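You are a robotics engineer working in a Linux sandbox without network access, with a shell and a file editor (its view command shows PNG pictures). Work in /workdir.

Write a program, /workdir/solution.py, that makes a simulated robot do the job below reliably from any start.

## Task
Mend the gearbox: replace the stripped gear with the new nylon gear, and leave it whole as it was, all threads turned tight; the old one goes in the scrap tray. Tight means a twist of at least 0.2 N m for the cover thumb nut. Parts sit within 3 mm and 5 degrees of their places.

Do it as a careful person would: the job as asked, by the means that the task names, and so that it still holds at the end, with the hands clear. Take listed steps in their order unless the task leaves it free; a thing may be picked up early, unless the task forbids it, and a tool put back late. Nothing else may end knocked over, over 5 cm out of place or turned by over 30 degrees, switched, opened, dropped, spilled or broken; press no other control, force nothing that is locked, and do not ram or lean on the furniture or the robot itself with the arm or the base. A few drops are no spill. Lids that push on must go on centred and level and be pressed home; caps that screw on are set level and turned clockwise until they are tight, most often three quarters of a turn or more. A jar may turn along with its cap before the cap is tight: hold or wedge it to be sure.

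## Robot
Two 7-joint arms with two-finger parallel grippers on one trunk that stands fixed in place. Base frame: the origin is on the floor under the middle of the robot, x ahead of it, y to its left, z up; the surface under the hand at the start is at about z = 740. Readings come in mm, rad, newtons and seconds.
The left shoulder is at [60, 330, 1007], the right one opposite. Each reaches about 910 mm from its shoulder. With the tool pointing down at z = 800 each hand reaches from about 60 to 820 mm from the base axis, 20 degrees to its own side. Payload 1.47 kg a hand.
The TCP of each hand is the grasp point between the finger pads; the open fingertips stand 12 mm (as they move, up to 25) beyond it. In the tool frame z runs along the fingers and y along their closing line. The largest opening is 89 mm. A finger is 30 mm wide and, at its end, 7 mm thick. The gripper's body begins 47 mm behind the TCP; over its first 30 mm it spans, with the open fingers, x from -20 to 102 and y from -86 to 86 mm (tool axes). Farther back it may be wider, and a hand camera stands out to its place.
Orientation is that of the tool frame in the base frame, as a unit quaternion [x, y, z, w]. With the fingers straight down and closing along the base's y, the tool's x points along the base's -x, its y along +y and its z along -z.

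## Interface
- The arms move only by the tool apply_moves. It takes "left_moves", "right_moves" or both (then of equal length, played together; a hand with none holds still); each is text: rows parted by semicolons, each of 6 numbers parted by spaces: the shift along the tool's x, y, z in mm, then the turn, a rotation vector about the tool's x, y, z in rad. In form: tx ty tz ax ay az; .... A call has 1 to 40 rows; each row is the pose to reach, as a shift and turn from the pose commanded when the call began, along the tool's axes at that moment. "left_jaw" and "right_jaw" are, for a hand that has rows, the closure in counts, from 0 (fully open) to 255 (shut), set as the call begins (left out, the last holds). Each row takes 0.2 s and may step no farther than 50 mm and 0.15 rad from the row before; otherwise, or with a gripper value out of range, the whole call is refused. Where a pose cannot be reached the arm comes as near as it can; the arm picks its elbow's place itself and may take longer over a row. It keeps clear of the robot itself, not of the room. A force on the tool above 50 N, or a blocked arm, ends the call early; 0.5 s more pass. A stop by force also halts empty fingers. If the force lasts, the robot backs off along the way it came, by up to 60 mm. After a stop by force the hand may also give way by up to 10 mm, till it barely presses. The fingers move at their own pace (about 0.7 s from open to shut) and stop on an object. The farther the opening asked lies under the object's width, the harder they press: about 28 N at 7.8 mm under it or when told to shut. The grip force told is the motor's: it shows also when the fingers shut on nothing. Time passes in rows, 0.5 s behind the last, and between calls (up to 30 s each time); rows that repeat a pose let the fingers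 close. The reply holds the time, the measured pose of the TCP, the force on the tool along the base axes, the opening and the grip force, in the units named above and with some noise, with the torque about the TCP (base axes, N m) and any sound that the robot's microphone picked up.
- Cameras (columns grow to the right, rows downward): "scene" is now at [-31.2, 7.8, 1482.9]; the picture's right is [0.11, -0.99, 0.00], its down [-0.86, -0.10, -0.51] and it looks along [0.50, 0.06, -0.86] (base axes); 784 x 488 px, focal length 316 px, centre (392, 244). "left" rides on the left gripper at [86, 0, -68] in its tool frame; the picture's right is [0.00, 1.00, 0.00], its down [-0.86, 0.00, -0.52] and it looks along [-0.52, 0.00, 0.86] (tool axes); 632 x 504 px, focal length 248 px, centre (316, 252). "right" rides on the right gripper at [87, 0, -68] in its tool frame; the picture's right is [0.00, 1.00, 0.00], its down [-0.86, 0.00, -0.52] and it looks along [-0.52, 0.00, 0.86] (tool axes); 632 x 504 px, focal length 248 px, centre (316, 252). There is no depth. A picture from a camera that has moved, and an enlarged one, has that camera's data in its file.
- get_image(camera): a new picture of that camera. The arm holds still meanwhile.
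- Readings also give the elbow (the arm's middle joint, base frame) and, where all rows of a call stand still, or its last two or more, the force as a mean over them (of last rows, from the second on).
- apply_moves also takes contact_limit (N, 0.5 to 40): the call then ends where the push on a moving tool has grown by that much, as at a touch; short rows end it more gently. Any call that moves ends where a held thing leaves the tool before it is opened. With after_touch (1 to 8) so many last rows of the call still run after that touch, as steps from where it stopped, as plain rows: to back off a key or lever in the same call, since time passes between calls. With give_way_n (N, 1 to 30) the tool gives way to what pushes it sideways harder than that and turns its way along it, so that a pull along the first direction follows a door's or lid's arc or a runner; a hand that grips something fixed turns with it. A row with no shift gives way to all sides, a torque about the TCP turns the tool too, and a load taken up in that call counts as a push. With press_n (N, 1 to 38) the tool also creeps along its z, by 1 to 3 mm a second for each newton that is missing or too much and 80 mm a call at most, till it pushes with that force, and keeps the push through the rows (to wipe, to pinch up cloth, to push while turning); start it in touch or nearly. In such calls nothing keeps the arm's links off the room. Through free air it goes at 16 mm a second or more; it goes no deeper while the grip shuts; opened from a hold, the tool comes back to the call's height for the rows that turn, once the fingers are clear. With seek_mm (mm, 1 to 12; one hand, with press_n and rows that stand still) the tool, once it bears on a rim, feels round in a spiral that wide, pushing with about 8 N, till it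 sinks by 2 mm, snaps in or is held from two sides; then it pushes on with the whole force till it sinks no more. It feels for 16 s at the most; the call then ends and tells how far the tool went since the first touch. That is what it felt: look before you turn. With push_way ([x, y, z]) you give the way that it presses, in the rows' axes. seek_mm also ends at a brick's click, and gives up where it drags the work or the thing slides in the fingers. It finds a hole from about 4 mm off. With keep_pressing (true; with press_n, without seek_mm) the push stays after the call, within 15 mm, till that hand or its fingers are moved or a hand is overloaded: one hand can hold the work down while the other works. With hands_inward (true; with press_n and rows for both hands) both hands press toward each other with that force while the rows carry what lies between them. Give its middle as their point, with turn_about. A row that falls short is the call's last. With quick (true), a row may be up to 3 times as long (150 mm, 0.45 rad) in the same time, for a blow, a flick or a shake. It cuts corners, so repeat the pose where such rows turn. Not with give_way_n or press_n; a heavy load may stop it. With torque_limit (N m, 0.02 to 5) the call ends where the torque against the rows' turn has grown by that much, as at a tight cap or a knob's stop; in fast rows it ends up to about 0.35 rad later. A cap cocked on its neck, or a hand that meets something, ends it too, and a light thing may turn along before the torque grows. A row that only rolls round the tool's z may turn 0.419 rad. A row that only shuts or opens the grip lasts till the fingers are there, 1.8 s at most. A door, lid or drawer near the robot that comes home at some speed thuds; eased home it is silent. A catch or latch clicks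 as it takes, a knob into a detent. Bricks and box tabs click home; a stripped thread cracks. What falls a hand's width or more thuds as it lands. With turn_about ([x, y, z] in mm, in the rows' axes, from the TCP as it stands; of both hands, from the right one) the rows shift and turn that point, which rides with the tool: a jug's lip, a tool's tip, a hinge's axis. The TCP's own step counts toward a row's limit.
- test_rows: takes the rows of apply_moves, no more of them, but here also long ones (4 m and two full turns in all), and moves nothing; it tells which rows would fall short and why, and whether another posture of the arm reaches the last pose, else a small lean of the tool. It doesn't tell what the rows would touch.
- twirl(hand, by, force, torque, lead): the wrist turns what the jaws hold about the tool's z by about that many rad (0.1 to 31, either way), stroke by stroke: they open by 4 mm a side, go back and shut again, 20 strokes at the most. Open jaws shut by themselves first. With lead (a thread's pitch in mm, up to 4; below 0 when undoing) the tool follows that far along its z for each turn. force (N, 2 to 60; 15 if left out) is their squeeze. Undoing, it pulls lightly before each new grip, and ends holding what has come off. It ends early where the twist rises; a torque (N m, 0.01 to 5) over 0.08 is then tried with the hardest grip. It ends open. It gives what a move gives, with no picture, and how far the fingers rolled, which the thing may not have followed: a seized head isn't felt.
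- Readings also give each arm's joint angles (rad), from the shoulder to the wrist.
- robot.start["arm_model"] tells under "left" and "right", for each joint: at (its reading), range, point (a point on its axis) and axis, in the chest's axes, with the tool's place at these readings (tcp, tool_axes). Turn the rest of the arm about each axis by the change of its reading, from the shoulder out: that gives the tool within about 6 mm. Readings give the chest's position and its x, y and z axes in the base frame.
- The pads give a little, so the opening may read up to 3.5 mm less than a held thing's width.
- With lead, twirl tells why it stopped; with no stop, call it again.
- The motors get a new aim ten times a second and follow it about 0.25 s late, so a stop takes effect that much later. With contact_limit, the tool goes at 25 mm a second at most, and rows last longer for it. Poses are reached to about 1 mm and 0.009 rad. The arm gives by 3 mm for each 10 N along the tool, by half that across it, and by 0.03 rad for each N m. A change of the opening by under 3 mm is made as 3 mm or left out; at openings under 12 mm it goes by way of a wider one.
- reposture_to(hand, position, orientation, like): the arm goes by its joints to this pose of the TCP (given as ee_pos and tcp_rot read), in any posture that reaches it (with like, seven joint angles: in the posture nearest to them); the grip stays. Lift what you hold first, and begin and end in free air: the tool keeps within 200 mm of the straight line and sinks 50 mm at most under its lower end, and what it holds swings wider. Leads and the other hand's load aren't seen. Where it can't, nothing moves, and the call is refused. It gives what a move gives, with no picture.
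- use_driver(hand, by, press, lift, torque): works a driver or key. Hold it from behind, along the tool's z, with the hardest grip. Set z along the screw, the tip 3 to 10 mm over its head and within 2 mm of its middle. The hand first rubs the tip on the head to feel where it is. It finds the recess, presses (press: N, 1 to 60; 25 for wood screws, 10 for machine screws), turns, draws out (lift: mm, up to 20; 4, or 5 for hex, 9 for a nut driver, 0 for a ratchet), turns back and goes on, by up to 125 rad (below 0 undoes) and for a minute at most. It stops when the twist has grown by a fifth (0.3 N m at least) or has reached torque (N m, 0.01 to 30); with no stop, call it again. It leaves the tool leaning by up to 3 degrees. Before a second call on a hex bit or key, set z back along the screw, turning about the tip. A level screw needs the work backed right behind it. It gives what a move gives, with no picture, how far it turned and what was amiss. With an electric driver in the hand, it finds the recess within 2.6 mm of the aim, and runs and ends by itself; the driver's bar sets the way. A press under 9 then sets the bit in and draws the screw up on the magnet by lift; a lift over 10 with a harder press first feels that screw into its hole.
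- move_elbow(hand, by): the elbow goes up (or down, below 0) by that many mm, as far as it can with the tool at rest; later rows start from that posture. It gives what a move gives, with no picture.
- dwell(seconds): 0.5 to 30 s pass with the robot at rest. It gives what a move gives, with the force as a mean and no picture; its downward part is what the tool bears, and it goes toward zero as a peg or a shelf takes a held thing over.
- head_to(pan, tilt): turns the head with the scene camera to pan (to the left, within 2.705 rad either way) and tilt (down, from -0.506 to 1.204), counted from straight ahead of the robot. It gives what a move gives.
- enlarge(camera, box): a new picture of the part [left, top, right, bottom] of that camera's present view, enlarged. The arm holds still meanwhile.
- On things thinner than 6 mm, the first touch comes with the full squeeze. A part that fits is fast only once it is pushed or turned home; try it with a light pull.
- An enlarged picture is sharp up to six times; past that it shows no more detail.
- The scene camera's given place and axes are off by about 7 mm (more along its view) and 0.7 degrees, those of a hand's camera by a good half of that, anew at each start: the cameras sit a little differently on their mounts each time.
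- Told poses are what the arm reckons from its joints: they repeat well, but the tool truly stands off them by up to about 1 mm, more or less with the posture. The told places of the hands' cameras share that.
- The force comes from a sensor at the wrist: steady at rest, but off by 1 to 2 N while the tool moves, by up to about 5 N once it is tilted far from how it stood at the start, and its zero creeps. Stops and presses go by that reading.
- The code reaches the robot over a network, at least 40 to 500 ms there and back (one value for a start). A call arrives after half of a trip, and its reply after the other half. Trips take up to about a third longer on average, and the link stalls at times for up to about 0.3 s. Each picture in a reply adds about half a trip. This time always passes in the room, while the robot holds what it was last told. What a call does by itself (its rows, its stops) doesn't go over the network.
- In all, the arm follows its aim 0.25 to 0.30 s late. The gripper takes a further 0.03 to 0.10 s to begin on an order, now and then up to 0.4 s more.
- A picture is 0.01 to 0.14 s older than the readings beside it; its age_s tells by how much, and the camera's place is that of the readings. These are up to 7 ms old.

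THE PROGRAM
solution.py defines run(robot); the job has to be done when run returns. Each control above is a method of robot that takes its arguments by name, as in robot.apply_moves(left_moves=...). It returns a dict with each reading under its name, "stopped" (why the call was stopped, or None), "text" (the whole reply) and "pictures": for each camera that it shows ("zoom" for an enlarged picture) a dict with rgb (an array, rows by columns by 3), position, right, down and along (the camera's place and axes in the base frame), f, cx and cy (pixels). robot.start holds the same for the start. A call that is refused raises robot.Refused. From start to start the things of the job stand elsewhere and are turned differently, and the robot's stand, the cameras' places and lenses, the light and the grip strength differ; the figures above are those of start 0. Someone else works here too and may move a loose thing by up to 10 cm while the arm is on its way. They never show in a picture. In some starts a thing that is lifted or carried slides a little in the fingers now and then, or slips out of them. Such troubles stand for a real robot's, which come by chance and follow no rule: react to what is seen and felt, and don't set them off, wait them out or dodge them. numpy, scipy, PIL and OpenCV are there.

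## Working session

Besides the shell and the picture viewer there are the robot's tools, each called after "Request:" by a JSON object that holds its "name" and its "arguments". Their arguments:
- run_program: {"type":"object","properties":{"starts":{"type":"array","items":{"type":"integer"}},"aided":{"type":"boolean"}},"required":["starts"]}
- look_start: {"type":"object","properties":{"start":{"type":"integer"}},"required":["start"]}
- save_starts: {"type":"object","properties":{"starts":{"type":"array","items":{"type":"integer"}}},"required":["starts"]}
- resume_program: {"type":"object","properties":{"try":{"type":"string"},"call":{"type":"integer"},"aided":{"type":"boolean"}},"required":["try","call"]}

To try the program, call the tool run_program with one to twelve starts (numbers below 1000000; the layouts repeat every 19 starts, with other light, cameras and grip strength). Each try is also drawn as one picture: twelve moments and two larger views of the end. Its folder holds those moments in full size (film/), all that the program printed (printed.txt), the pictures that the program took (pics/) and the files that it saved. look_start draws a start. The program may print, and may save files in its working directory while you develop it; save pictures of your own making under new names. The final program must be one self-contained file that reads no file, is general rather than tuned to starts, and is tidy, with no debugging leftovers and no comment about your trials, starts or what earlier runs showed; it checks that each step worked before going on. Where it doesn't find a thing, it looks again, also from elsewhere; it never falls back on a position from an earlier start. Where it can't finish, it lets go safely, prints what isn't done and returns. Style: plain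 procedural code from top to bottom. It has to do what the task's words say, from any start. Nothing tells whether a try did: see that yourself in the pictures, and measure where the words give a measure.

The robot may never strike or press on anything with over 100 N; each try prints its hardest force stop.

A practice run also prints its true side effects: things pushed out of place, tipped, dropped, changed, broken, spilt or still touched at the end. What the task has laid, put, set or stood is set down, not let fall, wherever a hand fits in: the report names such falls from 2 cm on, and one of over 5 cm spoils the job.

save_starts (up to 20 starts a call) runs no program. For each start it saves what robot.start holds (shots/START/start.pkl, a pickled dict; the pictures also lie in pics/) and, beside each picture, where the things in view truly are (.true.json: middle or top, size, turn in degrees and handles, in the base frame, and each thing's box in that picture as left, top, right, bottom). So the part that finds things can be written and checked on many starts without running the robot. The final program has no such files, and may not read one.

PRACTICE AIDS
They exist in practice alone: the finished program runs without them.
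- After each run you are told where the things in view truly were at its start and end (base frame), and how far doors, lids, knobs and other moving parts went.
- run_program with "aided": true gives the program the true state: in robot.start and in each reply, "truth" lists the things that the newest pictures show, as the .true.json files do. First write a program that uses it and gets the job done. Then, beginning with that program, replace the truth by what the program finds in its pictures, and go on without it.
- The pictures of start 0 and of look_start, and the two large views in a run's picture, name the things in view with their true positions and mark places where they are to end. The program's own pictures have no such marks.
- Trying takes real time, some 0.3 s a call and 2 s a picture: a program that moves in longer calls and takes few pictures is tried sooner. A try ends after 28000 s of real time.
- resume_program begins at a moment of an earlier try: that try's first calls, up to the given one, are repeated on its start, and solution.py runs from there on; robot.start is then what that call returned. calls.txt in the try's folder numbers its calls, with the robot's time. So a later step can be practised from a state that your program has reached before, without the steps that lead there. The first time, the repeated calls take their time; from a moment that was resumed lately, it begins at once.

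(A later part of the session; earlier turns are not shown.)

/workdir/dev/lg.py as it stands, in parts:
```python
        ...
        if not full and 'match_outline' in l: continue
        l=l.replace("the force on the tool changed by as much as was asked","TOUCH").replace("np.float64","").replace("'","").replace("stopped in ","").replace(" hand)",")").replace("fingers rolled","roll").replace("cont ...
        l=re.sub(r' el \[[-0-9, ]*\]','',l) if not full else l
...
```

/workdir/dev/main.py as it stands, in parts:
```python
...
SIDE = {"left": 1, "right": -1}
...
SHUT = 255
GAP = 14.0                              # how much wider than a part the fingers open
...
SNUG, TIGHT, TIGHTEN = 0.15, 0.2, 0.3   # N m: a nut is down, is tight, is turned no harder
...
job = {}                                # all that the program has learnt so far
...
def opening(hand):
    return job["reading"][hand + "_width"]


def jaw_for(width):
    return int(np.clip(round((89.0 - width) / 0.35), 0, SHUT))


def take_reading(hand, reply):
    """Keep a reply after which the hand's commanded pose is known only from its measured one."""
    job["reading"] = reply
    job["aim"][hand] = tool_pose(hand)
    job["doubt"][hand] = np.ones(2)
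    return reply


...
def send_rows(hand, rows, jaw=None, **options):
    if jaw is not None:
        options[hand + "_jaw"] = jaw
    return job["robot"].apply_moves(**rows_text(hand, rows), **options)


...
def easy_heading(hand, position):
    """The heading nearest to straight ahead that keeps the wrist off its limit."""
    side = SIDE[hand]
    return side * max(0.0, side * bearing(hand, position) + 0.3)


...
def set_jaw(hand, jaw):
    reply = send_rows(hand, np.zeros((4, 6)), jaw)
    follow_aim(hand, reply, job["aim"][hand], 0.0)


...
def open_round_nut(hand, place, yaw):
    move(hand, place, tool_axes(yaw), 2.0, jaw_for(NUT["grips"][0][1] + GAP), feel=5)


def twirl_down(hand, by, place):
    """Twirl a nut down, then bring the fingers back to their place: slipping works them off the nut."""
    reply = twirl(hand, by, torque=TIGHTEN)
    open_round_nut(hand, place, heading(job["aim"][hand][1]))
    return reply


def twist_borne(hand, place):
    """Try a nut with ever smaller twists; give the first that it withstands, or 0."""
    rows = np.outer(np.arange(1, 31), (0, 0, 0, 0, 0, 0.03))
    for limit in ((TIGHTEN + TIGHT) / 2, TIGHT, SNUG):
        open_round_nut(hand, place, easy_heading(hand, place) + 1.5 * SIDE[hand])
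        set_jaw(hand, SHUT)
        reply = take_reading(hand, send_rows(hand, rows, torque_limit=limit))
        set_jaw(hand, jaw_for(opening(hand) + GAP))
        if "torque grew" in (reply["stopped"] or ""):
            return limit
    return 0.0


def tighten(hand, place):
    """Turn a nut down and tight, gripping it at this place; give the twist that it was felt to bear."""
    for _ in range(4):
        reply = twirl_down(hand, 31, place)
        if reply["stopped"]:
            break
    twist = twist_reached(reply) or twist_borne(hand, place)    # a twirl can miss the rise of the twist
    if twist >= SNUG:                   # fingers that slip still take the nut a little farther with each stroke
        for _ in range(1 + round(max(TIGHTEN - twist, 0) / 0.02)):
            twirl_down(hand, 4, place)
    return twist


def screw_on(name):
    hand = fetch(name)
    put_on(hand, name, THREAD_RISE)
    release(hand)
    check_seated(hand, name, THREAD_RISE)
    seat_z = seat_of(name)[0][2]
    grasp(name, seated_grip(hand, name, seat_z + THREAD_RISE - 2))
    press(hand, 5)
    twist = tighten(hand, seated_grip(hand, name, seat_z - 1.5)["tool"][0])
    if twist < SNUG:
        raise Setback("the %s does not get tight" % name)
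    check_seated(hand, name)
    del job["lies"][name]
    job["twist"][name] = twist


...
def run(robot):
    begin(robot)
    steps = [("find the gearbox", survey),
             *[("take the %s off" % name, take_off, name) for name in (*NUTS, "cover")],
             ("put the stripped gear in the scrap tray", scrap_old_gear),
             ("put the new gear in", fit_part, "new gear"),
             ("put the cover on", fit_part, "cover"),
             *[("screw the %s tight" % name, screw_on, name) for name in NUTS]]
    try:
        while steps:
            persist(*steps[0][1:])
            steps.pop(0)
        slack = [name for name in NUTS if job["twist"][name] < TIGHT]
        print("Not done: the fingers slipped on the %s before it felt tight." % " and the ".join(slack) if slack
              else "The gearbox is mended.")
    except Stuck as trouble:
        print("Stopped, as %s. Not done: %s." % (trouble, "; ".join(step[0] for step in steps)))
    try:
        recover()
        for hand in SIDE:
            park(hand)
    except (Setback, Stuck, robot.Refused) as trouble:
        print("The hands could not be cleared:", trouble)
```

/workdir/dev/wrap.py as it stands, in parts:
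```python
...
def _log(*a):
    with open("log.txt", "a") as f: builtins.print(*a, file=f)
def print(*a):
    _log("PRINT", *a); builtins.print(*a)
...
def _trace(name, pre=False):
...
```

Request:
{"name": "run_program", "arguments": {"starts": [203,204,115,108,21,114], "aided": true}}

```text
start 203: the program ran to its end; ended at 1691 s after 354 calls; force stops 0; side effects: none; picture: runs/036_start203/film.png
truly, at the start (base frame, mm): new nylon gear middle [379.0, -175.0, 763.0], turned 142.0 degrees; gear cover middle [465.0, -10.0, 806.0], turned -90.0 degrees; cover thumb nut middle [465.0, 48.0, 807.0], turned -90.0 degrees; cover thumb nut middle [465.0, -68.0, 807.0], turned -90.0 degrees; mend scrap top [505.0, 210.0, 753.0], turned -90.0 degrees; motor gear case middle [491.0, -10.0, 781.0], turned -90.0 degrees; repair kit board middle [465.0, -10.0, 744.0], turned -90.0 degrees; scrap tray middle [505.0, 210.0, 763.0], turned -90.0 degrees; gearbox leaflet middle [737.0, -91.0, 873.0], turned -91.0 degrees
truly, at the end (base frame, mm): gear cover middle [464.0, -8.0, 806.0], turned -92.0 degrees; cover thumb nut middle [465.0, 50.0, 807.0], turned 67.0 degrees; cover thumb nut middle [461.0, -66.0, 807.0], turned -121.0 degrees; stripped gear middle [505.0, 210.0, 767.0], turned -88.0 degrees; mend scrap top [505.0, 210.0, 753.0], turned -90.0 degrees; scrap tray middle [505.0, 210.0, 763.0], turned -90.0 degrees; motor gear case middle [489.0, -8.0, 781.0], turned -92.0 degrees; repair kit board middle [465.0, -10.0, 744.0], turned -90.0 degrees; gearbox leaflet middle [737.0, -91.0, 873.0], turned -91.0 degrees
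Not done: the fingers slipped on the right nut before it felt tight.

start 204: the program ran to its end; ended at 1824 s after 336 calls; force stops 0; side effects: none; picture: runs/036_start204/film.png
truly, at the start (base frame, mm): new nylon gear middle [506.0, -270.0, 763.0], turned -7.0 degrees; gear cover middle [465.0, -110.0, 806.0], turned -90.0 degrees; cover thumb nut middle [465.0, -52.0, 807.0], turned -90.0 degrees; cover thumb nut middle [465.0, -168.0, 807.0], turned -90.0 degrees; mend scrap top [505.0, 110.0, 753.0], turned -90.0 degrees; motor gear case middle [491.0, -110.0, 781.0], turned -90.0 degrees; scrap tray middle [505.0, 110.0, 763.0], turned -90.0 degrees; repair kit board middle [465.0, -110.0, 744.0], turned -90.0 degrees
truly, at the end (base frame, mm): gear cover middle [465.0, -109.0, 806.0], turned -91.0 degrees; cover thumb nut middle [465.0, -51.0, 807.0], turned -116.0 degrees; cover thumb nut middle [463.0, -167.0, 807.0], turned 59.0 degrees; stripped gear middle [505.0, 110.0, 767.0], turned -90.0 degrees; mend scrap top [506.0, 110.0, 753.0], turned -90.0 degrees; scrap tray middle [506.0, 110.0, 763.0], turned -90.0 degrees; motor gear case middle [490.0, -110.0, 781.0], turned -91.0 degrees; repair kit board middle [466.0, -110.0, 744.0], turned -90.0 degrees
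Not done: the fingers slipped on the right nut before it felt tight.

start 115: the program ran to its end; ended at 1481 s after 323 calls; force stops 0; side effects: none; picture: runs/036_start115/film.png
truly, at the start (base frame, mm): new nylon gear middle [466.0, -251.0, 763.0], turned -109.0 degrees; gear cover middle [465.0, -60.0, 806.0], turned -90.0 degrees; cover thumb nut middle [465.0, -2.0, 807.0], turned -90.0 degrees; cover thumb nut middle [465.0, -118.0, 807.0], turned -90.0 degrees; mend scrap top [505.0, 160.0, 753.0], turned -90.0 degrees; scrap tray middle [505.0, 160.0, 763.0], turned -90.0 degrees; motor gear case middle [491.0, -60.0, 781.0], turned -90.0 degrees; repair kit board middle [465.0, -60.0, 744.0], turned -90.0 degrees; gearbox leaflet middle [772.0, -167.0, 873.0], turned -91.0 degrees
truly, at the end (base frame, mm): gear cover middle [465.0, -60.0, 806.0], turned -91.0 degrees; cover thumb nut middle [465.0, -1.0, 807.0], turned 65.0 degrees; cover thumb nut middle [464.0, -117.0, 807.0], turned 63.0 degrees; stripped gear middle [504.0, 160.0, 767.0], turned -90.0 degrees; mend scrap top [505.0, 160.0, 753.0], turned -90.0 degrees; scrap tray middle [505.0, 160.0, 763.0], turned -90.0 degrees; motor gear case middle [491.0, -60.0, 781.0], turned -91.0 degrees; repair kit board middle [465.0, -60.0, 744.0], turned -90.0 degrees
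The gearbox is mended.

start 108: the program ran to its end; ended at 1245 s after 326 calls; force stops 0; side effects: none; picture: runs/036_start108/film.png
truly, at the start (base frame, mm): new nylon gear middle [379.0, -175.0, 763.0], turned 142.0 degrees; gear cover middle [465.0, -10.0, 806.0], turned -90.0 degrees; cover thumb nut middle [465.0, 48.0, 807.0], turned -90.0 degrees; cover thumb nut middle [465.0, -68.0, 807.0], turned -90.0 degrees; mend scrap top [505.0, 210.0, 753.0], turned -90.0 degrees; motor gear case middle [491.0, -10.0, 781.0], turned -90.0 degrees; repair kit board middle [465.0, -10.0, 744.0], turned -90.0 degrees; scrap tray middle [505.0, 210.0, 763.0], turned -90.0 degrees; gearbox leaflet middle [737.0, -91.0, 873.0], turned -91.0 degrees
truly, at the end (base frame, mm): gear cover middle [464.0, -10.0, 806.0], turned -90.0 degrees; cover thumb nut middle [463.0, 48.0, 807.0], turned 66.0 degrees; cover thumb nut middle [463.0, -68.0, 807.0], turned -120.0 degrees; stripped gear middle [505.0, 210.0, 767.0], turned -88.0 degrees; mend scrap top [505.0, 210.0, 753.0], turned -90.0 degrees; scrap tray middle [505.0, 210.0, 763.0], turned -90.0 degrees; motor gear case middle [489.0, -10.0, 781.0], turned -90.0 degrees; repair kit board middle [465.0, -10.0, 744.0], turned -90.0 degrees; gearbox leaflet middle [737.0, -91.0, 873.0], turned -91.0 degrees
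The gearbox is mended.

start 21: the program ran to its end; ended at 1437 s after 427 calls; force stops 0; side effects: none; picture: runs/036_start21/film.png
truly, at the start (base frame, mm): new nylon gear middle [483.0, -126.0, 763.0], turned -68.0 degrees; gear cover middle [465.0, 90.0, 806.0], turned -90.0 degrees; cover thumb nut middle [465.0, 148.0, 807.0], turned -90.0 degrees; cover thumb nut middle [465.0, 32.0, 807.0], turned -90.0 degrees; mend scrap top [505.0, 310.0, 753.0], turned -90.0 degrees; motor gear case middle [491.0, 90.0, 781.0], turned -90.0 degrees; repair kit board middle [465.0, 90.0, 744.0], turned -90.0 degrees; scrap tray middle [505.0, 310.0, 763.0], turned -90.0 degrees; gearbox leaflet middle [773.0, 113.0, 873.0], turned -77.0 degrees
truly, at the end (base frame, mm): gear cover middle [464.0, 89.0, 806.0], turned -90.0 degrees; cover thumb nut middle [463.0, 148.0, 807.0], turned 61.0 degrees; cover thumb nut middle [463.0, 32.0, 807.0], turned -117.0 degrees; stripped gear middle [504.0, 310.0, 767.0], turned -102.0 degrees; mend scrap top [505.0, 310.0, 753.0], turned -90.0 degrees; scrap tray middle [505.0, 310.0, 763.0], turned -90.0 degrees; motor gear case middle [489.0, 90.0, 781.0], turned -90.0 degrees; repair kit board middle [465.0, 90.0, 744.0], turned -90.0 degrees
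Trying again: the stripped gear slipped out of the fingers
The gearbox is mended.

start 114: the program ran to its end; ended at 1554 s after 377 calls; force stops 0; side effects: none; picture: runs/036_start114/film.png
truly, at the start (base frame, mm): new nylon gear middle [316.0, -9.0, 763.0], turned -52.0 degrees; gear cover middle [415.0, -60.0, 806.0], turned -90.0 degrees; cover thumb nut middle [415.0, -2.0, 807.0], turned -90.0 degrees; cover thumb nut middle [415.0, -118.0, 807.0], turned -90.0 degrees; mend scrap top [455.0, 160.0, 753.0], turned -90.0 degrees; scrap tray middle [455.0, 160.0, 763.0], turned -90.0 degrees; motor gear case middle [441.0, -60.0, 781.0], turned -90.0 degrees; repair kit board middle [415.0, -60.0, 744.0], turned -90.0 degrees
truly, at the end (base frame, mm): gear cover middle [414.0, -59.0, 806.0], turned -92.0 degrees; cover thumb nut middle [415.0, 0.0, 807.0], turned 62.0 degrees; cover thumb nut middle [413.0, -116.0, 807.0], turned 60.0 degrees; stripped gear middle [455.0, 160.0, 767.0], turned -90.0 degrees; mend scrap top [455.0, 160.0, 753.0], turned -90.0 degrees; scrap tray middle [455.0, 160.0, 763.0], turned -90.0 degrees; motor gear case middle [440.0, -58.0, 781.0], turned -91.0 degrees; repair kit board middle [415.0, -60.0, 744.0], turned -90.0 degrees
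Trying again: the fingers did not close on the cover
The gearbox is mended.
```

```bash
cd /workdir; for r in 203 204 115 21; do echo == $r; awk '/== screw_on/{f=1} f' runs/036_start$r/log.txt | grep -E "twirl|TWIST|twist_borne|torque_limit|tighten" | sed -e "s/np.float64//g" -e "s/el \[[^]]*\]//" -e "s/'lead': (1.0), 'force': 25, //" -e "s/, 'torque': 0.3//" -e "s/F \[[^]]*\]//" -e "s/it turns too hard, or the strokes slip, at about/SLIP/" -e "s/fingers rolled//" -e "s/'strokes.*//" | grep -v "TWIST" | cut -c1-150 ; done
```

```text
== 203
#252 twirl r t869 [464.4, -67.2, 827.9] h49  w 38.5 g 0.1  {'by': 31}  [': 21.118', 
#254 twirl r t932 [464.7, -67.1, 824.8] h50  w 38.2 g 0.1  {'by': 31}  [': 15.708', 
#256 twirl r t983 [464.2, -67.4, 824.5] h-165  w 38.5 g 0.1  {'by': 31} SLIP 0.21 N m [': 6.336', 
#260 apply r t1001 [464.0, -66.9, 824.8] h-137  w 25.6 g 20.6  {'torque_limit': 0.25}  
#264 apply r t1018 [464.9, -66.4, 826.4] h-137  w 25.6 g 21.0  {'torque_limit': 0.2}  
#268 apply r t1026 [463.7, -67.4, 826.7] h-88  w 25.6 g 20.6  {'torque_limit': 0.15} stopped in row 3 (right hand): the torque grew by the amount aske
    twist_borne right -> 0.15
#270 twirl r t1047 [463.5, -67.6, 824.9] h-135  w 38.5 g 0.1  {'by': 4}  [': 3.997', 
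#272 twirl r t1068 [464.4, -66.2, 825.7] h177  w 38.5 g 0.0  {'by': 4}  [': 3.997', 
#274 twirl r t1091 [465.2, -67.8, 825.3] h129  w 38.5 g 0.0  {'by': 4}  [': 3.997', 
#276 twirl r t1112 [463.6, -66.6, 824.7] h82  w 38.5 g 0.0  {'by': 4}  [': 3.997', 
#278 twirl r t1142 [463.6, -66.4, 824.5] h-147  w 38.5 g 0.0  {'by': 4}  [': 3.997', 
#280 twirl r t1162 [463.7, -66.2, 825.3] h166  w 38.5 g 0.0  {'by': 4}  [': 3.997', 
#282 twirl r t1192 [462.7, -67.0, 824.7] h-135  w 38.5 g 0.0  {'by': 4} SLIP 0.29 N m [': 1.92', 
#284 twirl r t1214 [463.5, -67.2, 824.7] h177  w 38.5 g 0.0  {'by': 4}  [': 3.997', 
#286 twirl r t1237 [463.8, -67.6, 825.6] h129  w 38.5 g 0.0  {'by': 4}  [': 3.997', 
    tighten right -> 0.15
#332 twirl l t1379 [465.4, 49.2, 829.6] h-2  w 38.2 g 0.0  {'by': 31}  [': 15.708', 
#334 twirl l t1442 [465.3, 49.1, 825.4] h-52  w 38.2 g 0.0  {'by': 31}  [': 16.581', 
#336 twirl l t1514 [464.9, 49.2, 825.3] h43  w 38.5 g 0.0  {'by': 31}  [': 10.908', 
#338 twirl l t1572 [464.5, 50.1, 825.3] h8  w 38.5 g 0.0  {'by': 31} SLIP 0.24 N m [': 9.407', 
#340 twirl l t1594 [465.9, 50.4, 825.7] h-39  w 38.5 g 0.0  {'by': 4}  [': 3.997', 
#342 twirl l t1625 [465.0, 49.4, 825.4] h93  w 38.5 g 0.1  {'by': 4}  [': 3.997', 
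#344 twirl l t1654 [465.0, 50.5, 825.3] h113  w 38.2 g 0.0  {'by': 4} SLIP 0.23 N m [': 2.443', 
#346 twirl l t1676 [465.2, 50.6, 825.5] h66  w 38.5 g 0.0  {'by': 4}  [': 3.997', 
    tighten left -> 0.24
== 204
#220 twirl r t812 [464.6, -167.9, 829.2] h50  w 38.4 g 0.0  {'by': 31}  [': 21.118', 
#222 twirl r t875 [463.6, -168.0, 825.3] h50  w 38.0 g 0.0  {'by': 31}  [': 15.708', 
#224 twirl r t951 [463.8, -167.2, 825.3] h94  w 38.4 g 0.0  {'by': 31}  [': 14.94', 
#226 twirl r t1024 [461.9, -168.0, 824.2] h45  w 38.4 g 0.1  {'by': 31}  [': 16.581', 
#231 apply r t1045 [463.8, -166.6, 825.3] h-137  w 25.5 g 21.7  {'torque_limit': 0.25}  
#235 apply r t1063 [463.9, -167.1, 825.5] h-138  w 25.5 g 22.0  {'torque_limit': 0.2}  
#239 apply r t1078 [464.1, -167.1, 825.7] h-121  w 25.5 g 21.3  {'torque_limit': 0.15} stopped in row 22 (right hand): the torque grew by the amount a
    twist_borne right -> 0.15
#241 twirl r t1099 [463.3, -167.3, 825.3] h-168  w 38.0 g 0.1  {'by': 4}  [': 3.997', 
#243 twirl r t1131 [463.4, -167.3, 825.1] h143  w 38.0 g 0.0  {'by': 4}  [': 3.997', 
#245 twirl r t1154 [463.4, -167.5, 825.0] h96  w 38.4 g 0.0  {'by': 4}  [': 3.997', 
#247 twirl r t1174 [463.6, -167.2, 825.2] h48  w 38.4 g 0.0  {'by': 4}  [': 3.997', 
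#249 twirl r t1204 [463.9, -167.6, 825.5] h179  w 38.4 g 0.1  {'by': 4}  [': 3.997', 
#251 twirl r t1224 [464.1, -167.8, 825.0] h131  w 38.4 g 0.1  {'by': 4}  [': 3.997', 
#253 twirl r t1246 [464.1, -168.1, 825.6] h83  w 38.4 g 0.1  {'by': 4}  [': 3.997', 
#255 twirl r t1274 [463.6, -168.0, 825.4] h-145  w 38.4 g 0.1  {'by': 4}  [': 3.997', 
#257 twirl r t1296 [464.7, -168.1, 825.1] h167  w 38.4 g 0.1  {'by': 4}  [': 3.997', 
    tighten right -> 0.15
#299 twirl r t1430 [464.8, -52.3, 828.8] h49  w 38.4 g 0.1  {'by': 31}  [': 21.118', 
#301 twirl r t1494 [465.3, -51.8, 824.6] h58  w 38.0 g 0.1  {'by': 31}  [': 15.533', 
#303 twirl r t1565 [465.1, -51.5, 825.3] h59  w 38.4 g 0.0  {'by': 31}  [': 15.708', 
#305 twirl r t1636 [464.9, -53.1, 825.3] h59  w 38.0 g 0.0  {'by': 31}  [': 15.708', 
#310 apply r t1657 [464.1, -52.1, 825.3] h-137  w 25.5 g 22.5  {'torque_limit': 0.25}  
#314 apply r t1671 [464.5, -51.5, 826.5] h-118  w 25.5 g 22.3  {'torque_limit': 0.2} stopped in row 20 (right hand): the torque grew by the amount ask
    twist_borne right -> 0.20
#316 twirl r t1692 [463.7, -51.5, 825.4] h-165  w 38.0 g 0.0  {'by': 4}  [': 3.997', 
#318 twirl r t1715 [464.1, -50.8, 825.2] h147  w 38.0 g 0.1  {'by': 4}  [': 3.997', 
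#320 twirl r t1736 [464.9, -52.1, 825.2] h99  w 38.4 g 0.0  {'by': 4}  [': 3.997', 
#322 twirl r t1764 [464.4, -51.2, 825.3] h-129  w 38.4 g 0.1  {'by': 4}  [': 3.997', 
#324 twirl r t1787 [464.4, -51.2, 825.1] h-177  w 38.4 g 0.1  {'by': 4}  [': 3.997', 
#326 twirl r t1806 [465.1, -51.6, 825.2] h135  w 38.4 g 0.1  {'by': 4}  [': 3.997', 
    tighten right -> 0.20
== 115
#236 twirl l t769 [465.7, -118.0, 829.2] h-50  w 38.5 g 0.0  {'by': 31}  [': 16.581', 
#238 twirl l t833 [465.8, -118.1, 825.0] h-50  w 38.1 g 0.0  {'by': 31}  [': 15.708', 
#240 twirl l t881 [465.7, -117.6, 825.3] h73  w 38.5 g 0.0  {'by': 31} SLIP 0.26 N m [': 6.946', 
#244 apply l t895 [466.0, -117.7, 825.4] h35  w 25.5 g 20.2  {'torque_limit': 0.25}  
#248 apply l t907 [465.1, -118.9, 825.7] h66  w 25.5 g 19.4  {'torque_limit': 0.2} stopped in row 13 (left hand): the torque grew by the amount asked 
    twist_borne left -> 0.20
#250 twirl l t931 [466.8, -117.2, 825.1] h18  w 38.1 g 0.1  {'by': 4}  [': 3.997', 
#252 twirl l t954 [464.9, -117.5, 825.5] h-30  w 38.1 g 0.1  {'by': 4}  [': 3.997', 
#254 twirl l t984 [465.5, -117.6, 825.4] h101  w 38.1 g 0.0  {'by': 4}  [': 3.997', 
#256 twirl l t1007 [465.3, -118.5, 825.2] h54  w 38.5 g 0.1  {'by': 4}  [': 3.997', 
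#258 twirl l t1028 [464.8, -117.7, 825.5] h5  w 38.5 g 0.1  {'by': 4}  [': 3.997', 
#260 twirl l t1050 [466.2, -118.2, 825.1] h-42  w 38.5 g 0.0  {'by': 4}  [': 3.997', 
    tighten left -> 0.20
#300 twirl l t1169 [466.0, -2.0, 829.3] h-50  w 38.5 g 0.0  {'by': 31}  [': 16.581', 
#302 twirl l t1232 [465.8, -2.1, 825.3] h-50  w 38.1 g 0.1  {'by': 31}  [': 15.708', 
#304 twirl l t1296 [465.5, -1.7, 825.1] h-50  w 38.5 g 0.0  {'by': 31}  [': 15.708', 
#306 twirl l t1348 [466.4, -1.0, 825.1] h10  w 38.5 g 0.2  {'by': 31} SLIP 0.22 N m [': 7.679', 
#308 twirl l t1370 [465.0, -1.0, 825.5] h-37  w 38.5 g 0.1  {'by': 4}  [': 3.997', 
#310 twirl l t1400 [465.8, -1.8, 825.6] h94  w 38.5 g 0.0  {'by': 4}  [': 3.997', 
#312 twirl l t1429 [465.9, -1.8, 825.3] h106  w 38.1 g 0.0  {'by': 4} SLIP 0.23 N m [': 2.618', 
#314 twirl l t1451 [465.8, -1.1, 825.2] h58  w 38.1 g 0.0  {'by': 4}  [': 3.997', 
#316 twirl l t1472 [464.8, -1.1, 825.4] h10  w 38.5 g 0.1  {'by': 4}  [': 3.997', 
    tighten left -> 0.22
== 21
#340 twirl r t878 [465.4, 31.4, 829.4] h51  w 38.4 g 0.0  {'by': 31}  [': 21.118', 
#342 twirl r t941 [464.9, 30.9, 825.1] h30  w 38.0 g 0.0  {'by': 31}  [': 16.057', 
#344 twirl r t977 [465.6, 31.2, 825.1] h-160  w 38.0 g 0.1  {'by': 31} the twist at the wrist rose to the torque asked for [': 3.316', 
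#348 apply r t988 [464.7, 31.4, 825.5] h-117  w 25.6 g 22.0  {'torque_limit': 0.25} stopped in row 20 (right hand): the torque grew by the amount aske
    twist_borne right -> 0.25
#350 twirl r t1017 [464.3, 30.9, 825.3] h-156  w 38.0 g 0.1  {'by': 4} SLIP 0.26 N m [': 3.665', 
#352 twirl r t1048 [464.6, 30.6, 825.2] h154  w 38.0 g 0.0  {'by': 4}  [': 3.997', 
#354 twirl r t1070 [464.5, 31.2, 825.1] h107  w 38.0 g 0.0  {'by': 4}  [': 3.997', 
    tighten right -> 0.25
#406 twirl l t1200 [463.9, 146.0, 827.1] h0  w 38.0 g 0.1  {'by': 31}  [': 15.708', 
#408 twirl l t1262 [462.8, 146.3, 824.9] h-0  w 38.0 g 0.1  {'by': 31}  [': 15.708', 
#410 twirl l t1311 [463.5, 146.1, 825.0] h71  w 38.0 g 0.1  {'by': 31} SLIP 0.23 N m [': 7.854', 
#412 twirl l t1342 [463.3, 146.4, 825.0] h108  w 38.0 g 0.1  {'by': 4} the twist at the wrist rose to the torque asked for [': 1.92', 
#414 twirl l t1374 [463.4, 147.0, 825.2] h99  w 38.0 g 0.0  {'by': 4} SLIP 0.28 N m [': 2.618', 
#416 twirl l t1396 [463.8, 146.7, 825.2] h51  w 38.4 g 0.1  {'by': 4}  [': 3.997', 
#418 twirl l t1425 [463.1, 146.9, 825.0] h123  w 38.4 g 0.0  {'by': 4} SLIP 0.27 N m [': 1.571', 
    tighten left -> 0.23
```

```bash
cd /workdir; python3 - <<'EOF'
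p='dev/main.py'
s=open(p).read()
old=s[s.index('def twist_borne(hand, place):'):s.index('def screw_on(name):')]
new='''def twist_borne(hand, place):
    """Try whether a nut withstands the twist of a tight one, or else of a snug one; give that twist, or 0."""
    rows = np.outer(np.arange(1, 41), (0, 0, 0, 0, 0, 0.04))
    for limit in (TIGHT, TIGHT, SNUG):
        open_round_nut(hand, place, easy_heading(hand, place) + 2 * SIDE[hand])
        set_jaw(hand, SHUT)
        reply = take_reading(hand, send_rows(hand, rows, torque_limit=limit))
        set_jaw(hand, jaw_for(opening(hand) + GAP))
        if "torque grew" in (reply["stopped"] or ""):
            return limit
    return 0.0


def tighten(hand, place):
    """Turn a nut down and tight, gripping it at this place; give the twist that it was felt to bear."""
    for _ in range(4):
        reply = twirl_down(hand, 31, place)
        if reply["stopped"]:
            break
    twist = twist_reached(reply)
    # Fingers that slip still take the nut a little farther with each stroke: a weak grip gets more strokes.
    for _ in range(1 + round((TIGHTEN - np.clip(twist, TIGHT, TIGHTEN)) / 0.02)):
        twist = max(twist, twist_reached(twirl_down(hand, 4, place)))
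    return twist if twist >= TIGHT else twist_borne(hand, place)        # a twirl can miss the twist's rise


'''
s=s.replace(old,new)
s=s.replace('''        print("Not done: the fingers slipped on the %s before it felt tight." % " and the ".join(slack) if slack
              else "The gearbox is mended.")
''','''        if slack:
            print("The gearbox is whole, but not felt to be tight: the fingers slip on the", " and ".join(slack))
        else:
            print("The gearbox is mended.")
''')
open(p,'w').write(s)
EOF
awk 'length>120' dev/main.py; sed -n '/^def twist_reached/,$p' dev/main.py
cat > dev/nostop.py <<'EOF'

_tr = twist_reached
def twist_reached(reply):
    t = _tr(reply)
    _log("    TWIST told", t)
    return t if job["twist"] else 0.0
_trace("twist_borne"); _trace("tighten")
EOF
cat dev/main.py dev/wrap.py dev/nostop.py > solution.py; python3 -c "import solution, numpy as np; print(range(1 + round((0.3 - np.clip(0.22, .2, .3)) / 0.02)))"
```

```text
def twist_reached(reply):
    """The twist at which a twirl stopped, in N m; 0 if it did not stop at one."""
    why = reply["stopped"] or ""
    told = re.search(r"([0-9.]+) N m", why)
    return TIGHTEN if "rose to the torque" in why else float(told.group(1)) if told else 0.0


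def open_round_nut(hand, place, yaw):
    move(hand, place, tool_axes(yaw), 2.0, jaw_for(NUT["grips"][0][1] + GAP), feel=5)


def twirl_down(hand, by, place):
    """Twirl a nut down, then bring the fingers back to their place: slipping works them off the nut."""
    reply = twirl(hand, by, torque=TIGHTEN)
    open_round_nut(hand, place, heading(job["aim"][hand][1]))
    return reply


def twist_borne(hand, place):
    """Try whether a nut withstands the twist of a tight one, or else of a snug one; give that twist, or 0."""
    rows = np.outer(np.arange(1, 41), (0, 0, 0, 0, 0, 0.04))
    for limit in (TIGHT, TIGHT, SNUG):
        open_round_nut(hand, place, easy_heading(hand, place) + 2 * SIDE[hand])
        set_jaw(hand, SHUT)
        reply = take_reading(hand, send_rows(hand, rows, torque_limit=limit))
        set_jaw(hand, jaw_for(opening(hand) + GAP))
        if "torque grew" in (reply["stopped"] or ""):
            return limit
    return 0.0


def tighten(hand, place):
    """Turn a nut down and tight, gripping it at this place; give the twist that it was felt to bear."""
    for _ in range(4):
        reply = twirl_down(hand, 31, place)
        if reply["stopped"]:
            break
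    twist = twist_reached(reply)
    # Fingers that slip still take the nut a little farther with each stroke: a weak grip gets more strokes.
    for _ in range(1 + round((TIGHTEN - np.clip(twist, TIGHT, TIGHTEN)) / 0.02)):
        twist = max(twist, twist_reached(twirl_down(hand, 4, place)))
    return twist if twist >= TIGHT else twist_borne(hand, place)        # a twirl can miss the twist's rise


def screw_on(name):
    hand = fetch(name)
    put_on(hand, name, THREAD_RISE)
    release(hand)
    check_seated(hand, name, THREAD_RISE)
    seat_z = seat_of(name)[0][2]
    grasp(name, seated_grip(hand, name, seat_z + THREAD_RISE - 2))
    press(hand, 5)
    twist = tighten(hand, seated_grip(hand, name, seat_z - 1.5)["tool"][0])
    if twist < SNUG:
        raise Setback("the %s does not get tight" % name)
    check_seated(hand, name)
    del job["lies"][name]
    job["twist"][name] = twist


def begin(robot):
    start = robot.start
    job.clear()
    job.update(robot=robot, aim={}, doubt={}, lens={}, lies={}, twist={}, tried=[], held=None, hand="right",
               mount={camera: np.zeros(6) for camera in ("scene", *SIDE)},
               gains={camera: np.ones(3) for camera in ("scene", *SIDE)})
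    for hand in SIDE:
        take_reading(hand, start)
        position, axes = tool_pose(hand)
        picture = start["pictures"][hand]
        job["lens"][hand] = dict(picture, position=(picture["position"] - position) @ axes,
                                 **{key: picture[key] @ axes for key in ("right", "down", "along")})


def survey():
    find_gearbox()
    view = find_tray()
    for pose in candidates("new gear", view)[:1]:
        job["lies"]["new gear"] = pose


def run(robot):
    begin(robot)
    steps = [("find the gearbox", survey),
             *[("take the %s off" % name, take_off, name) for name in (*NUTS, "cover")],
             ("put the stripped gear in the scrap tray", scrap_old_gear),
             ("put the new gear in", fit_part, "new gear"),
             ("put the cover on", fit_part, "cover"),
             *[("screw the %s tight" % name, screw_on, name) for name in NUTS]]
    try:
        while steps:
            persist(*steps[0][1:])
            steps.pop(0)
        slack = [name for name in NUTS if job["twist"][name] < TIGHT]
        if slack:
            print("The gearbox is whole, but not felt to be tight: the fingers slip on the", " and ".join(slack))
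        else:
            print("The gearbox is mended.")
    except Stuck as trouble:
        print("Stopped, as %s. Not done: %s." % (trouble, "; ".join(step[0] for step in steps)))
    try:
        recover()
        for hand in SIDE:
            park(hand)
    except (Setback, Stuck, robot.Refused) as trouble:
        print("The hands could not be cleared:", trouble)
range(0, 5)
```

Request:
{"name": "run_program", "arguments": {"starts": [203,204,115,209], "aided": true}}

```text
start 203: the program ran to its end; ended at 1717 s after 374 calls; force stops 0; side effects: none; picture: runs/037_start203/film.png
truly, at the start (base frame, mm): new nylon gear middle [379.0, -175.0, 763.0], turned 142.0 degrees; gear cover middle [465.0, -10.0, 806.0], turned -90.0 degrees; cover thumb nut middle [465.0, 48.0, 807.0], turned -90.0 degrees; cover thumb nut middle [465.0, -68.0, 807.0], turned -90.0 degrees; mend scrap top [505.0, 210.0, 753.0], turned -90.0 degrees; motor gear case middle [491.0, -10.0, 781.0], turned -90.0 degrees; repair kit board middle [465.0, -10.0, 744.0], turned -90.0 degrees; scrap tray middle [505.0, 210.0, 763.0], turned -90.0 degrees; gearbox leaflet middle [737.0, -91.0, 873.0], turned -91.0 degrees
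truly, at the end (base frame, mm): gear cover middle [464.0, -9.0, 806.0], turned -91.0 degrees; cover thumb nut middle [465.0, 49.0, 807.0], turned 64.0 degrees; cover thumb nut middle [462.0, -67.0, 807.0], turned -130.0 degrees; stripped gear middle [504.0, 210.0, 767.0], turned -88.0 degrees; mend scrap top [505.0, 210.0, 753.0], turned -90.0 degrees; scrap tray middle [505.0, 210.0, 763.0], turned -90.0 degrees; motor gear case middle [490.0, -10.0, 781.0], turned -91.0 degrees; repair kit board middle [465.0, -10.0, 744.0], turned -90.0 degrees; gearbox leaflet middle [737.0, -91.0, 873.0], turned -91.0 degrees
Trying again: the fingers did not close on the right nut
The gearbox is mended.

start 204: the program ran to its end; ended at 1849 s after 378 calls; force stops 0; side effects: none; picture: runs/037_start204/film.png
truly, at the start (base frame, mm): new nylon gear middle [506.0, -270.0, 763.0], turned -7.0 degrees; gear cover middle [465.0, -110.0, 806.0], turned -90.0 degrees; cover thumb nut middle [465.0, -52.0, 807.0], turned -90.0 degrees; cover thumb nut middle [465.0, -168.0, 807.0], turned -90.0 degrees; mend scrap top [505.0, 110.0, 753.0], turned -90.0 degrees; motor gear case middle [491.0, -110.0, 781.0], turned -90.0 degrees; scrap tray middle [505.0, 110.0, 763.0], turned -90.0 degrees; repair kit board middle [465.0, -110.0, 744.0], turned -90.0 degrees
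truly, at the end (base frame, mm): gear cover middle [463.0, -109.0, 806.0], turned -91.0 degrees; cover thumb nut middle [464.0, -52.0, 807.0], turned -119.0 degrees; cover thumb nut middle [461.0, -168.0, 807.0], turned 59.0 degrees; stripped gear middle [504.0, 110.0, 767.0], turned -90.0 degrees; mend scrap top [505.0, 110.0, 753.0], turned -90.0 degrees; scrap tray middle [505.0, 110.0, 763.0], turned -90.0 degrees; motor gear case middle [488.0, -111.0, 781.0], turned -91.0 degrees; repair kit board middle [465.0, -110.0, 744.0], turned -90.0 degrees
Trying again: the fingers did not close on the new gear
Trying again: the cover slipped out of the fingers
The gearbox is whole, but not felt to be tight: the fingers slip on the right nut and left nut

start 115: the program ran to its end; ended at 1632 s after 371 calls; force stops 0; side effects: none; picture: runs/037_start115/film.png
truly, at the start (base frame, mm): new nylon gear middle [466.0, -251.0, 763.0], turned -109.0 degrees; gear cover middle [465.0, -60.0, 806.0], turned -90.0 degrees; cover thumb nut middle [465.0, -2.0, 807.0], turned -90.0 degrees; cover thumb nut middle [465.0, -118.0, 807.0], turned -90.0 degrees; mend scrap top [505.0, 160.0, 753.0], turned -90.0 degrees; scrap tray middle [505.0, 160.0, 763.0], turned -90.0 degrees; motor gear case middle [491.0, -60.0, 781.0], turned -90.0 degrees; repair kit board middle [465.0, -60.0, 744.0], turned -90.0 degrees; gearbox leaflet middle [772.0, -167.0, 873.0], turned -91.0 degrees
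truly, at the end (base frame, mm): gear cover middle [465.0, -60.0, 806.0], turned -92.0 degrees; cover thumb nut middle [465.0, -1.0, 807.0], turned 61.0 degrees; cover thumb nut middle [462.0, -117.0, 807.0], turned 77.0 degrees; stripped gear middle [506.0, 159.0, 767.0], turned -90.0 degrees; mend scrap top [506.0, 160.0, 753.0], turned -90.0 degrees; scrap tray middle [506.0, 160.0, 763.0], turned -90.0 degrees; motor gear case middle [490.0, -60.0, 781.0], turned -92.0 degrees; repair kit board middle [465.0, -60.0, 744.0], turned -90.0 degrees
Trying again: the fingers did not close on the right nut
The gearbox is whole, but not felt to be tight: the fingers slip on the right nut

start 209: the program ran to its end; ended at 1511 s after 368 calls; force stops 0; side effects: none; picture: runs/037_start209/film.png
truly, at the start (base frame, mm): new nylon gear middle [316.0, -9.0, 763.0], turned -52.0 degrees; gear cover middle [415.0, -60.0, 806.0], turned -90.0 degrees; cover thumb nut middle [415.0, -2.0, 807.0], turned -90.0 degrees; cover thumb nut middle [415.0, -118.0, 807.0], turned -90.0 degrees; mend scrap top [455.0, 160.0, 753.0], turned -90.0 degrees; motor gear case middle [441.0, -60.0, 781.0], turned -90.0 degrees; repair kit board middle [415.0, -60.0, 744.0], turned -90.0 degrees; scrap tray middle [455.0, 160.0, 763.0], turned -90.0 degrees; gearbox leaflet middle [746.0, -67.0, 873.0], turned -74.0 degrees
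truly, at the end (base frame, mm): new nylon gear middle [411.0, -54.0, 791.0], turned -55.0 degrees; gear cover middle [411.0, -55.0, 806.0], turned -94.0 degrees; cover thumb nut middle [414.0, 4.0, 807.0], turned 62.0 degrees; cover thumb nut middle [407.0, -112.0, 807.0], turned 42.0 degrees; stripped gear middle [455.0, 160.0, 767.0], turned -90.0 degrees; mend scrap top [455.0, 160.0, 753.0], turned -90.0 degrees; scrap tray middle [455.0, 160.0, 763.0], turned -90.0 degrees; motor gear case middle [437.0, -56.0, 781.0], turned -93.0 degrees; repair kit board middle [415.0, -60.0, 744.0], turned -90.0 degrees
Trying again: the new gear does not go home
Trying again: the right nut slipped out of the fingers
The gearbox is mended.
```

```bash
cd /workdir; for r in 115 204; do echo == $r; awk '/== screw_on/{f=1} f' runs/037_start$r/log.txt | grep -E "twirl|TWIST told 0\.[1-9]|twist_borne|torque_limit|tighten|TRUE cover thumb nut \[4[0-9.]*, [-0-9.]*, 8|PRINT" | sed -e "s/np.float64//g" -e "s/el \[[^]]*\]//" -e "s/'lead': (1.0), 'force': 25, //" -e "s/, 'torque': 0.3//" -e "s/F \[[^]]*\]//" -e "s/it turns too hard, or the strokes slip, at about/SLIP/" -e "s/fingers rolled//" -e "s/'strokes.*//" | cut -c1-150 ; done
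```

```text
== 115
PRINT Trying again: the fingers did not close on the right nut
      TRUE cover thumb nut [465.0, -119.0, 835.0] yaw 106.0 tilt 1 [827.0, 842.0]
      TRUE cover thumb nut [465.0, -118.0, 813.0] yaw 106.0 tilt 0 [806.0, 820.0]
#266 twirl r t818 [464.9, -118.5, 828.5] h50  w 38.5 g 0.1  {'by': 31}  [': 21.118', 
#268 twirl r t880 [464.8, -118.2, 825.0] h49  w 38.5 g 0.1  {'by': 31}  [': 15.708', 
#270 twirl r t917 [464.4, -118.3, 825.2] h-178  w 38.1 g 0.1  {'by': 31} SLIP 0.22 N m [': 3.63', 
    TWIST told 0.22
#272 twirl r t938 [465.3, -118.3, 825.5] h134  w 38.5 g 0.1  {'by': 4}  [': 3.997', 
#274 twirl r t960 [464.8, -119.1, 825.1] h87  w 38.5 g 0.1  {'by': 4}  [': 3.997', 
#276 twirl r t990 [464.3, -118.4, 825.5] h-142  w 38.5 g 0.0  {'by': 4}  [': 3.997', 
#278 twirl r t1012 [465.9, -118.2, 825.3] h169  w 38.1 g 0.0  {'by': 4}  [': 3.997', 
#280 twirl r t1035 [463.8, -118.5, 824.9] h122  w 38.1 g 0.1  {'by': 4}  [': 3.997', 
#282 twirl r t1059 [463.8, -119.0, 825.5] h74  w 38.1 g 0.1  {'by': 4}  [': 3.997', 
#287 apply r t1081 [464.9, -118.9, 825.6] h154  w 25.3 g 19.9  {'torque_limit': 0.2}  
#291 apply r t1101 [465.0, -118.7, 825.6] h154  w 25.3 g 19.5  {'torque_limit': 0.2}  
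#295 apply r t1109 [464.4, -117.8, 826.3] h-115  w 25.3 g 19.9  {'torque_limit': 0.15} stopped in row 2 (right hand): the torque grew by the amount as
    twist_borne right -> 0.15
    tighten right -> 0.15
      TRUE cover thumb nut [464.0, -118.0, 807.0] yaw 78.0 tilt 0 [800.0, 814.0]
      TRUE cover thumb nut [465.0, -2.0, 834.0] yaw 89.0 tilt 0 [827.0, 841.0]
      TRUE cover thumb nut [465.0, -2.0, 813.0] yaw 89.0 tilt 0 [806.0, 820.0]
#338 twirl l t1236 [466.0, -2.0, 829.7] h-21  w 38.5 g 0.1  {'by': 31}  [': 16.057', 
#340 twirl l t1299 [465.6, -1.7, 825.3] h-51  w 38.1 g 0.1  {'by': 31}  [': 16.232', 
#342 twirl l t1364 [465.2, -2.1, 825.2] h-51  w 38.5 g 0.1  {'by': 31}  [': 15.708', 
#344 twirl l t1435 [464.1, -0.8, 825.3] h-50  w 38.5 g 0.1  {'by': 31}  [': 15.708', 
#346 twirl l t1466 [465.0, -0.5, 825.5] h82  w 38.5 g 0.0  {'by': 4}  [': 3.997', 
#348 twirl l t1488 [465.7, -1.6, 825.4] h33  w 38.5 g 0.0  {'by': 4}  [': 3.997', 
#350 twirl l t1510 [464.8, -1.5, 825.8] h-14  w 38.5 g 0.0  {'by': 4}  [': 3.997', 
#352 twirl l t1540 [464.9, -0.3, 825.6] h117  w 38.1 g 0.0  {'by': 4}  [': 3.997', 
#354 twirl l t1562 [465.4, -1.4, 825.5] h69  w 38.1 g 0.0  {'by': 4}  [': 3.997', 
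#356 twirl l t1584 [465.9, -0.8, 825.6] h21  w 38.5 g 0.0  {'by': 4}  [': 3.997', 
#360 apply l t1604 [465.1, -1.3, 825.3] h23  w 25.5 g 20.3  {'torque_limit': 0.2}  
#364 apply l t1622 [463.6, -3.9, 826.2] h54  w 25.5 g 19.9  {'torque_limit': 0.2} stopped in row 28 (left hand): the torque grew by the amount asked 
    twist_borne left -> 0.20
    tighten left -> 0.20
      TRUE cover thumb nut [465.0, -1.0, 807.0] yaw 61.0 tilt 0 [800.0, 814.0]
      TRUE cover thumb nut [462.0, -117.0, 807.0] yaw 77.0 tilt 0 [800.0, 814.0]
PRINT The gearbox is whole, but not felt to be tight: the fingers slip on the right nut
== 204
      TRUE cover thumb nut [465.0, -169.0, 833.0] yaw 88.0 tilt 1 [826.0, 841.0]
      TRUE cover thumb nut [465.0, -168.0, 813.0] yaw 88.0 tilt 0 [806.0, 820.0]
#271 twirl r t895 [465.5, -167.7, 829.0] h50  w 38.4 g 0.0  {'by': 31}  [': 21.118', 
#273 twirl r t958 [463.8, -168.2, 825.0] h-0  w 38.0 g 0.2  {'by': 31}  [': 16.581', 
#275 twirl r t1026 [465.2, -167.9, 825.4] h-0  w 38.4 g 0.0  {'by': 31}  [': 12.566', 
#277 twirl r t1102 [463.1, -168.2, 825.3] h34  w 38.4 g 0.0  {'by': 31}  [': 11.973', 
#279 twirl r t1132 [463.1, -168.4, 825.3] h166  w 38.0 g 0.1  {'by': 4}  [': 3.997', 
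#281 twirl r t1153 [463.0, -168.1, 825.3] h117  w 38.0 g 0.0  {'by': 4}  [': 3.997', 
#283 twirl r t1176 [462.6, -167.5, 825.3] h70  w 38.0 g 0.1  {'by': 4}  [': 3.997', 
#285 twirl r t1198 [463.2, -168.3, 825.4] h22  w 38.4 g 0.1  {'by': 4}  [': 3.997', 
#287 twirl r t1228 [463.0, -168.0, 825.4] h153  w 38.0 g 0.1  {'by': 4}  [': 3.997', 
#289 twirl r t1250 [462.0, -168.4, 825.4] h105  w 38.0 g 0.0  {'by': 4}  [': 3.997', 
#293 apply r t1273 [464.9, -169.9, 825.7] h154  w 25.1 g 21.7  {'torque_limit': 0.2}  
#297 apply r t1293 [463.2, -169.0, 825.3] h154  w 25.5 g 22.1  {'torque_limit': 0.2}  
#301 apply r t1303 [463.4, -166.5, 825.6] h-124  w 25.5 g 21.5  {'torque_limit': 0.15} stopped in row 5 (right hand): the torque grew by the amount as
    twist_borne right -> 0.15
    tighten right -> 0.15
      TRUE cover thumb nut [462.0, -168.0, 807.0] yaw 59.0 tilt 0 [800.0, 814.0]
      TRUE cover thumb nut [464.0, -53.0, 833.0] yaw -91.0 tilt 1 [826.0, 840.0]
      TRUE cover thumb nut [464.0, -52.0, 813.0] yaw -91.0 tilt 0 [806.0, 820.0]
#340 twirl r t1433 [463.6, -52.4, 829.1] h49  w 38.4 g 0.0  {'by': 31}  [': 21.118', 
#342 twirl r t1496 [463.3, -52.1, 825.5] h19  w 38.0 g 0.2  {'by': 31}  [': 16.232', 
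#344 twirl r t1565 [463.3, -52.0, 825.1] h19  w 38.0 g 0.0  {'by': 31}  [': 15.708', 
#346 twirl r t1632 [462.9, -52.2, 825.4] h20  w 38.4 g 0.0  {'by': 31}  [': 15.708', 
#348 twirl r t1662 [463.6, -51.7, 825.4] h152  w 38.0 g 0.1  {'by': 4}  [': 3.997', 
#350 twirl r t1684 [463.9, -51.7, 825.4] h104  w 38.0 g 0.0  {'by': 4}  [': 3.997', 
#352 twirl r t1707 [463.8, -51.3, 825.3] h56  w 38.4 g 0.1  {'by': 4}  [': 3.997', 
#354 twirl r t1737 [463.8, -51.5, 825.2] h-173  w 38.4 g 0.1  {'by': 4}  [': 3.997', 
#356 twirl r t1759 [463.2, -51.5, 825.3] h140  w 38.4 g 0.0  {'by': 4}  [': 3.997', 
#358 twirl r t1782 [463.4, -52.5, 825.3] h92  w 38.4 g 0.0  {'by': 4}  [': 3.997', 
#362 apply r t1803 [463.6, -51.7, 825.6] h154  w 25.1 g 21.6  {'torque_limit': 0.2}  
#366 apply r t1824 [463.4, -51.6, 825.6] h154  w 25.1 g 21.7  {'torque_limit': 0.2}  
#370 apply r t1834 [463.3, -52.3, 826.2] h-124  w 25.5 g 21.7  {'torque_limit': 0.15} stopped in row 5 (right hand): the torque grew by the amount ask
    twist_borne right -> 0.15
    tighten right -> 0.15
      TRUE cover thumb nut [464.0, -52.0, 807.0] yaw -119.0 tilt 0 [800.0, 814.0]
      TRUE cover thumb nut [461.0, -168.0, 807.0] yaw 59.0 tilt 0 [800.0, 814.0]
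PRINT The gearbox is whole, but not felt to be tight: the fingers slip on the right nut and left nut
```

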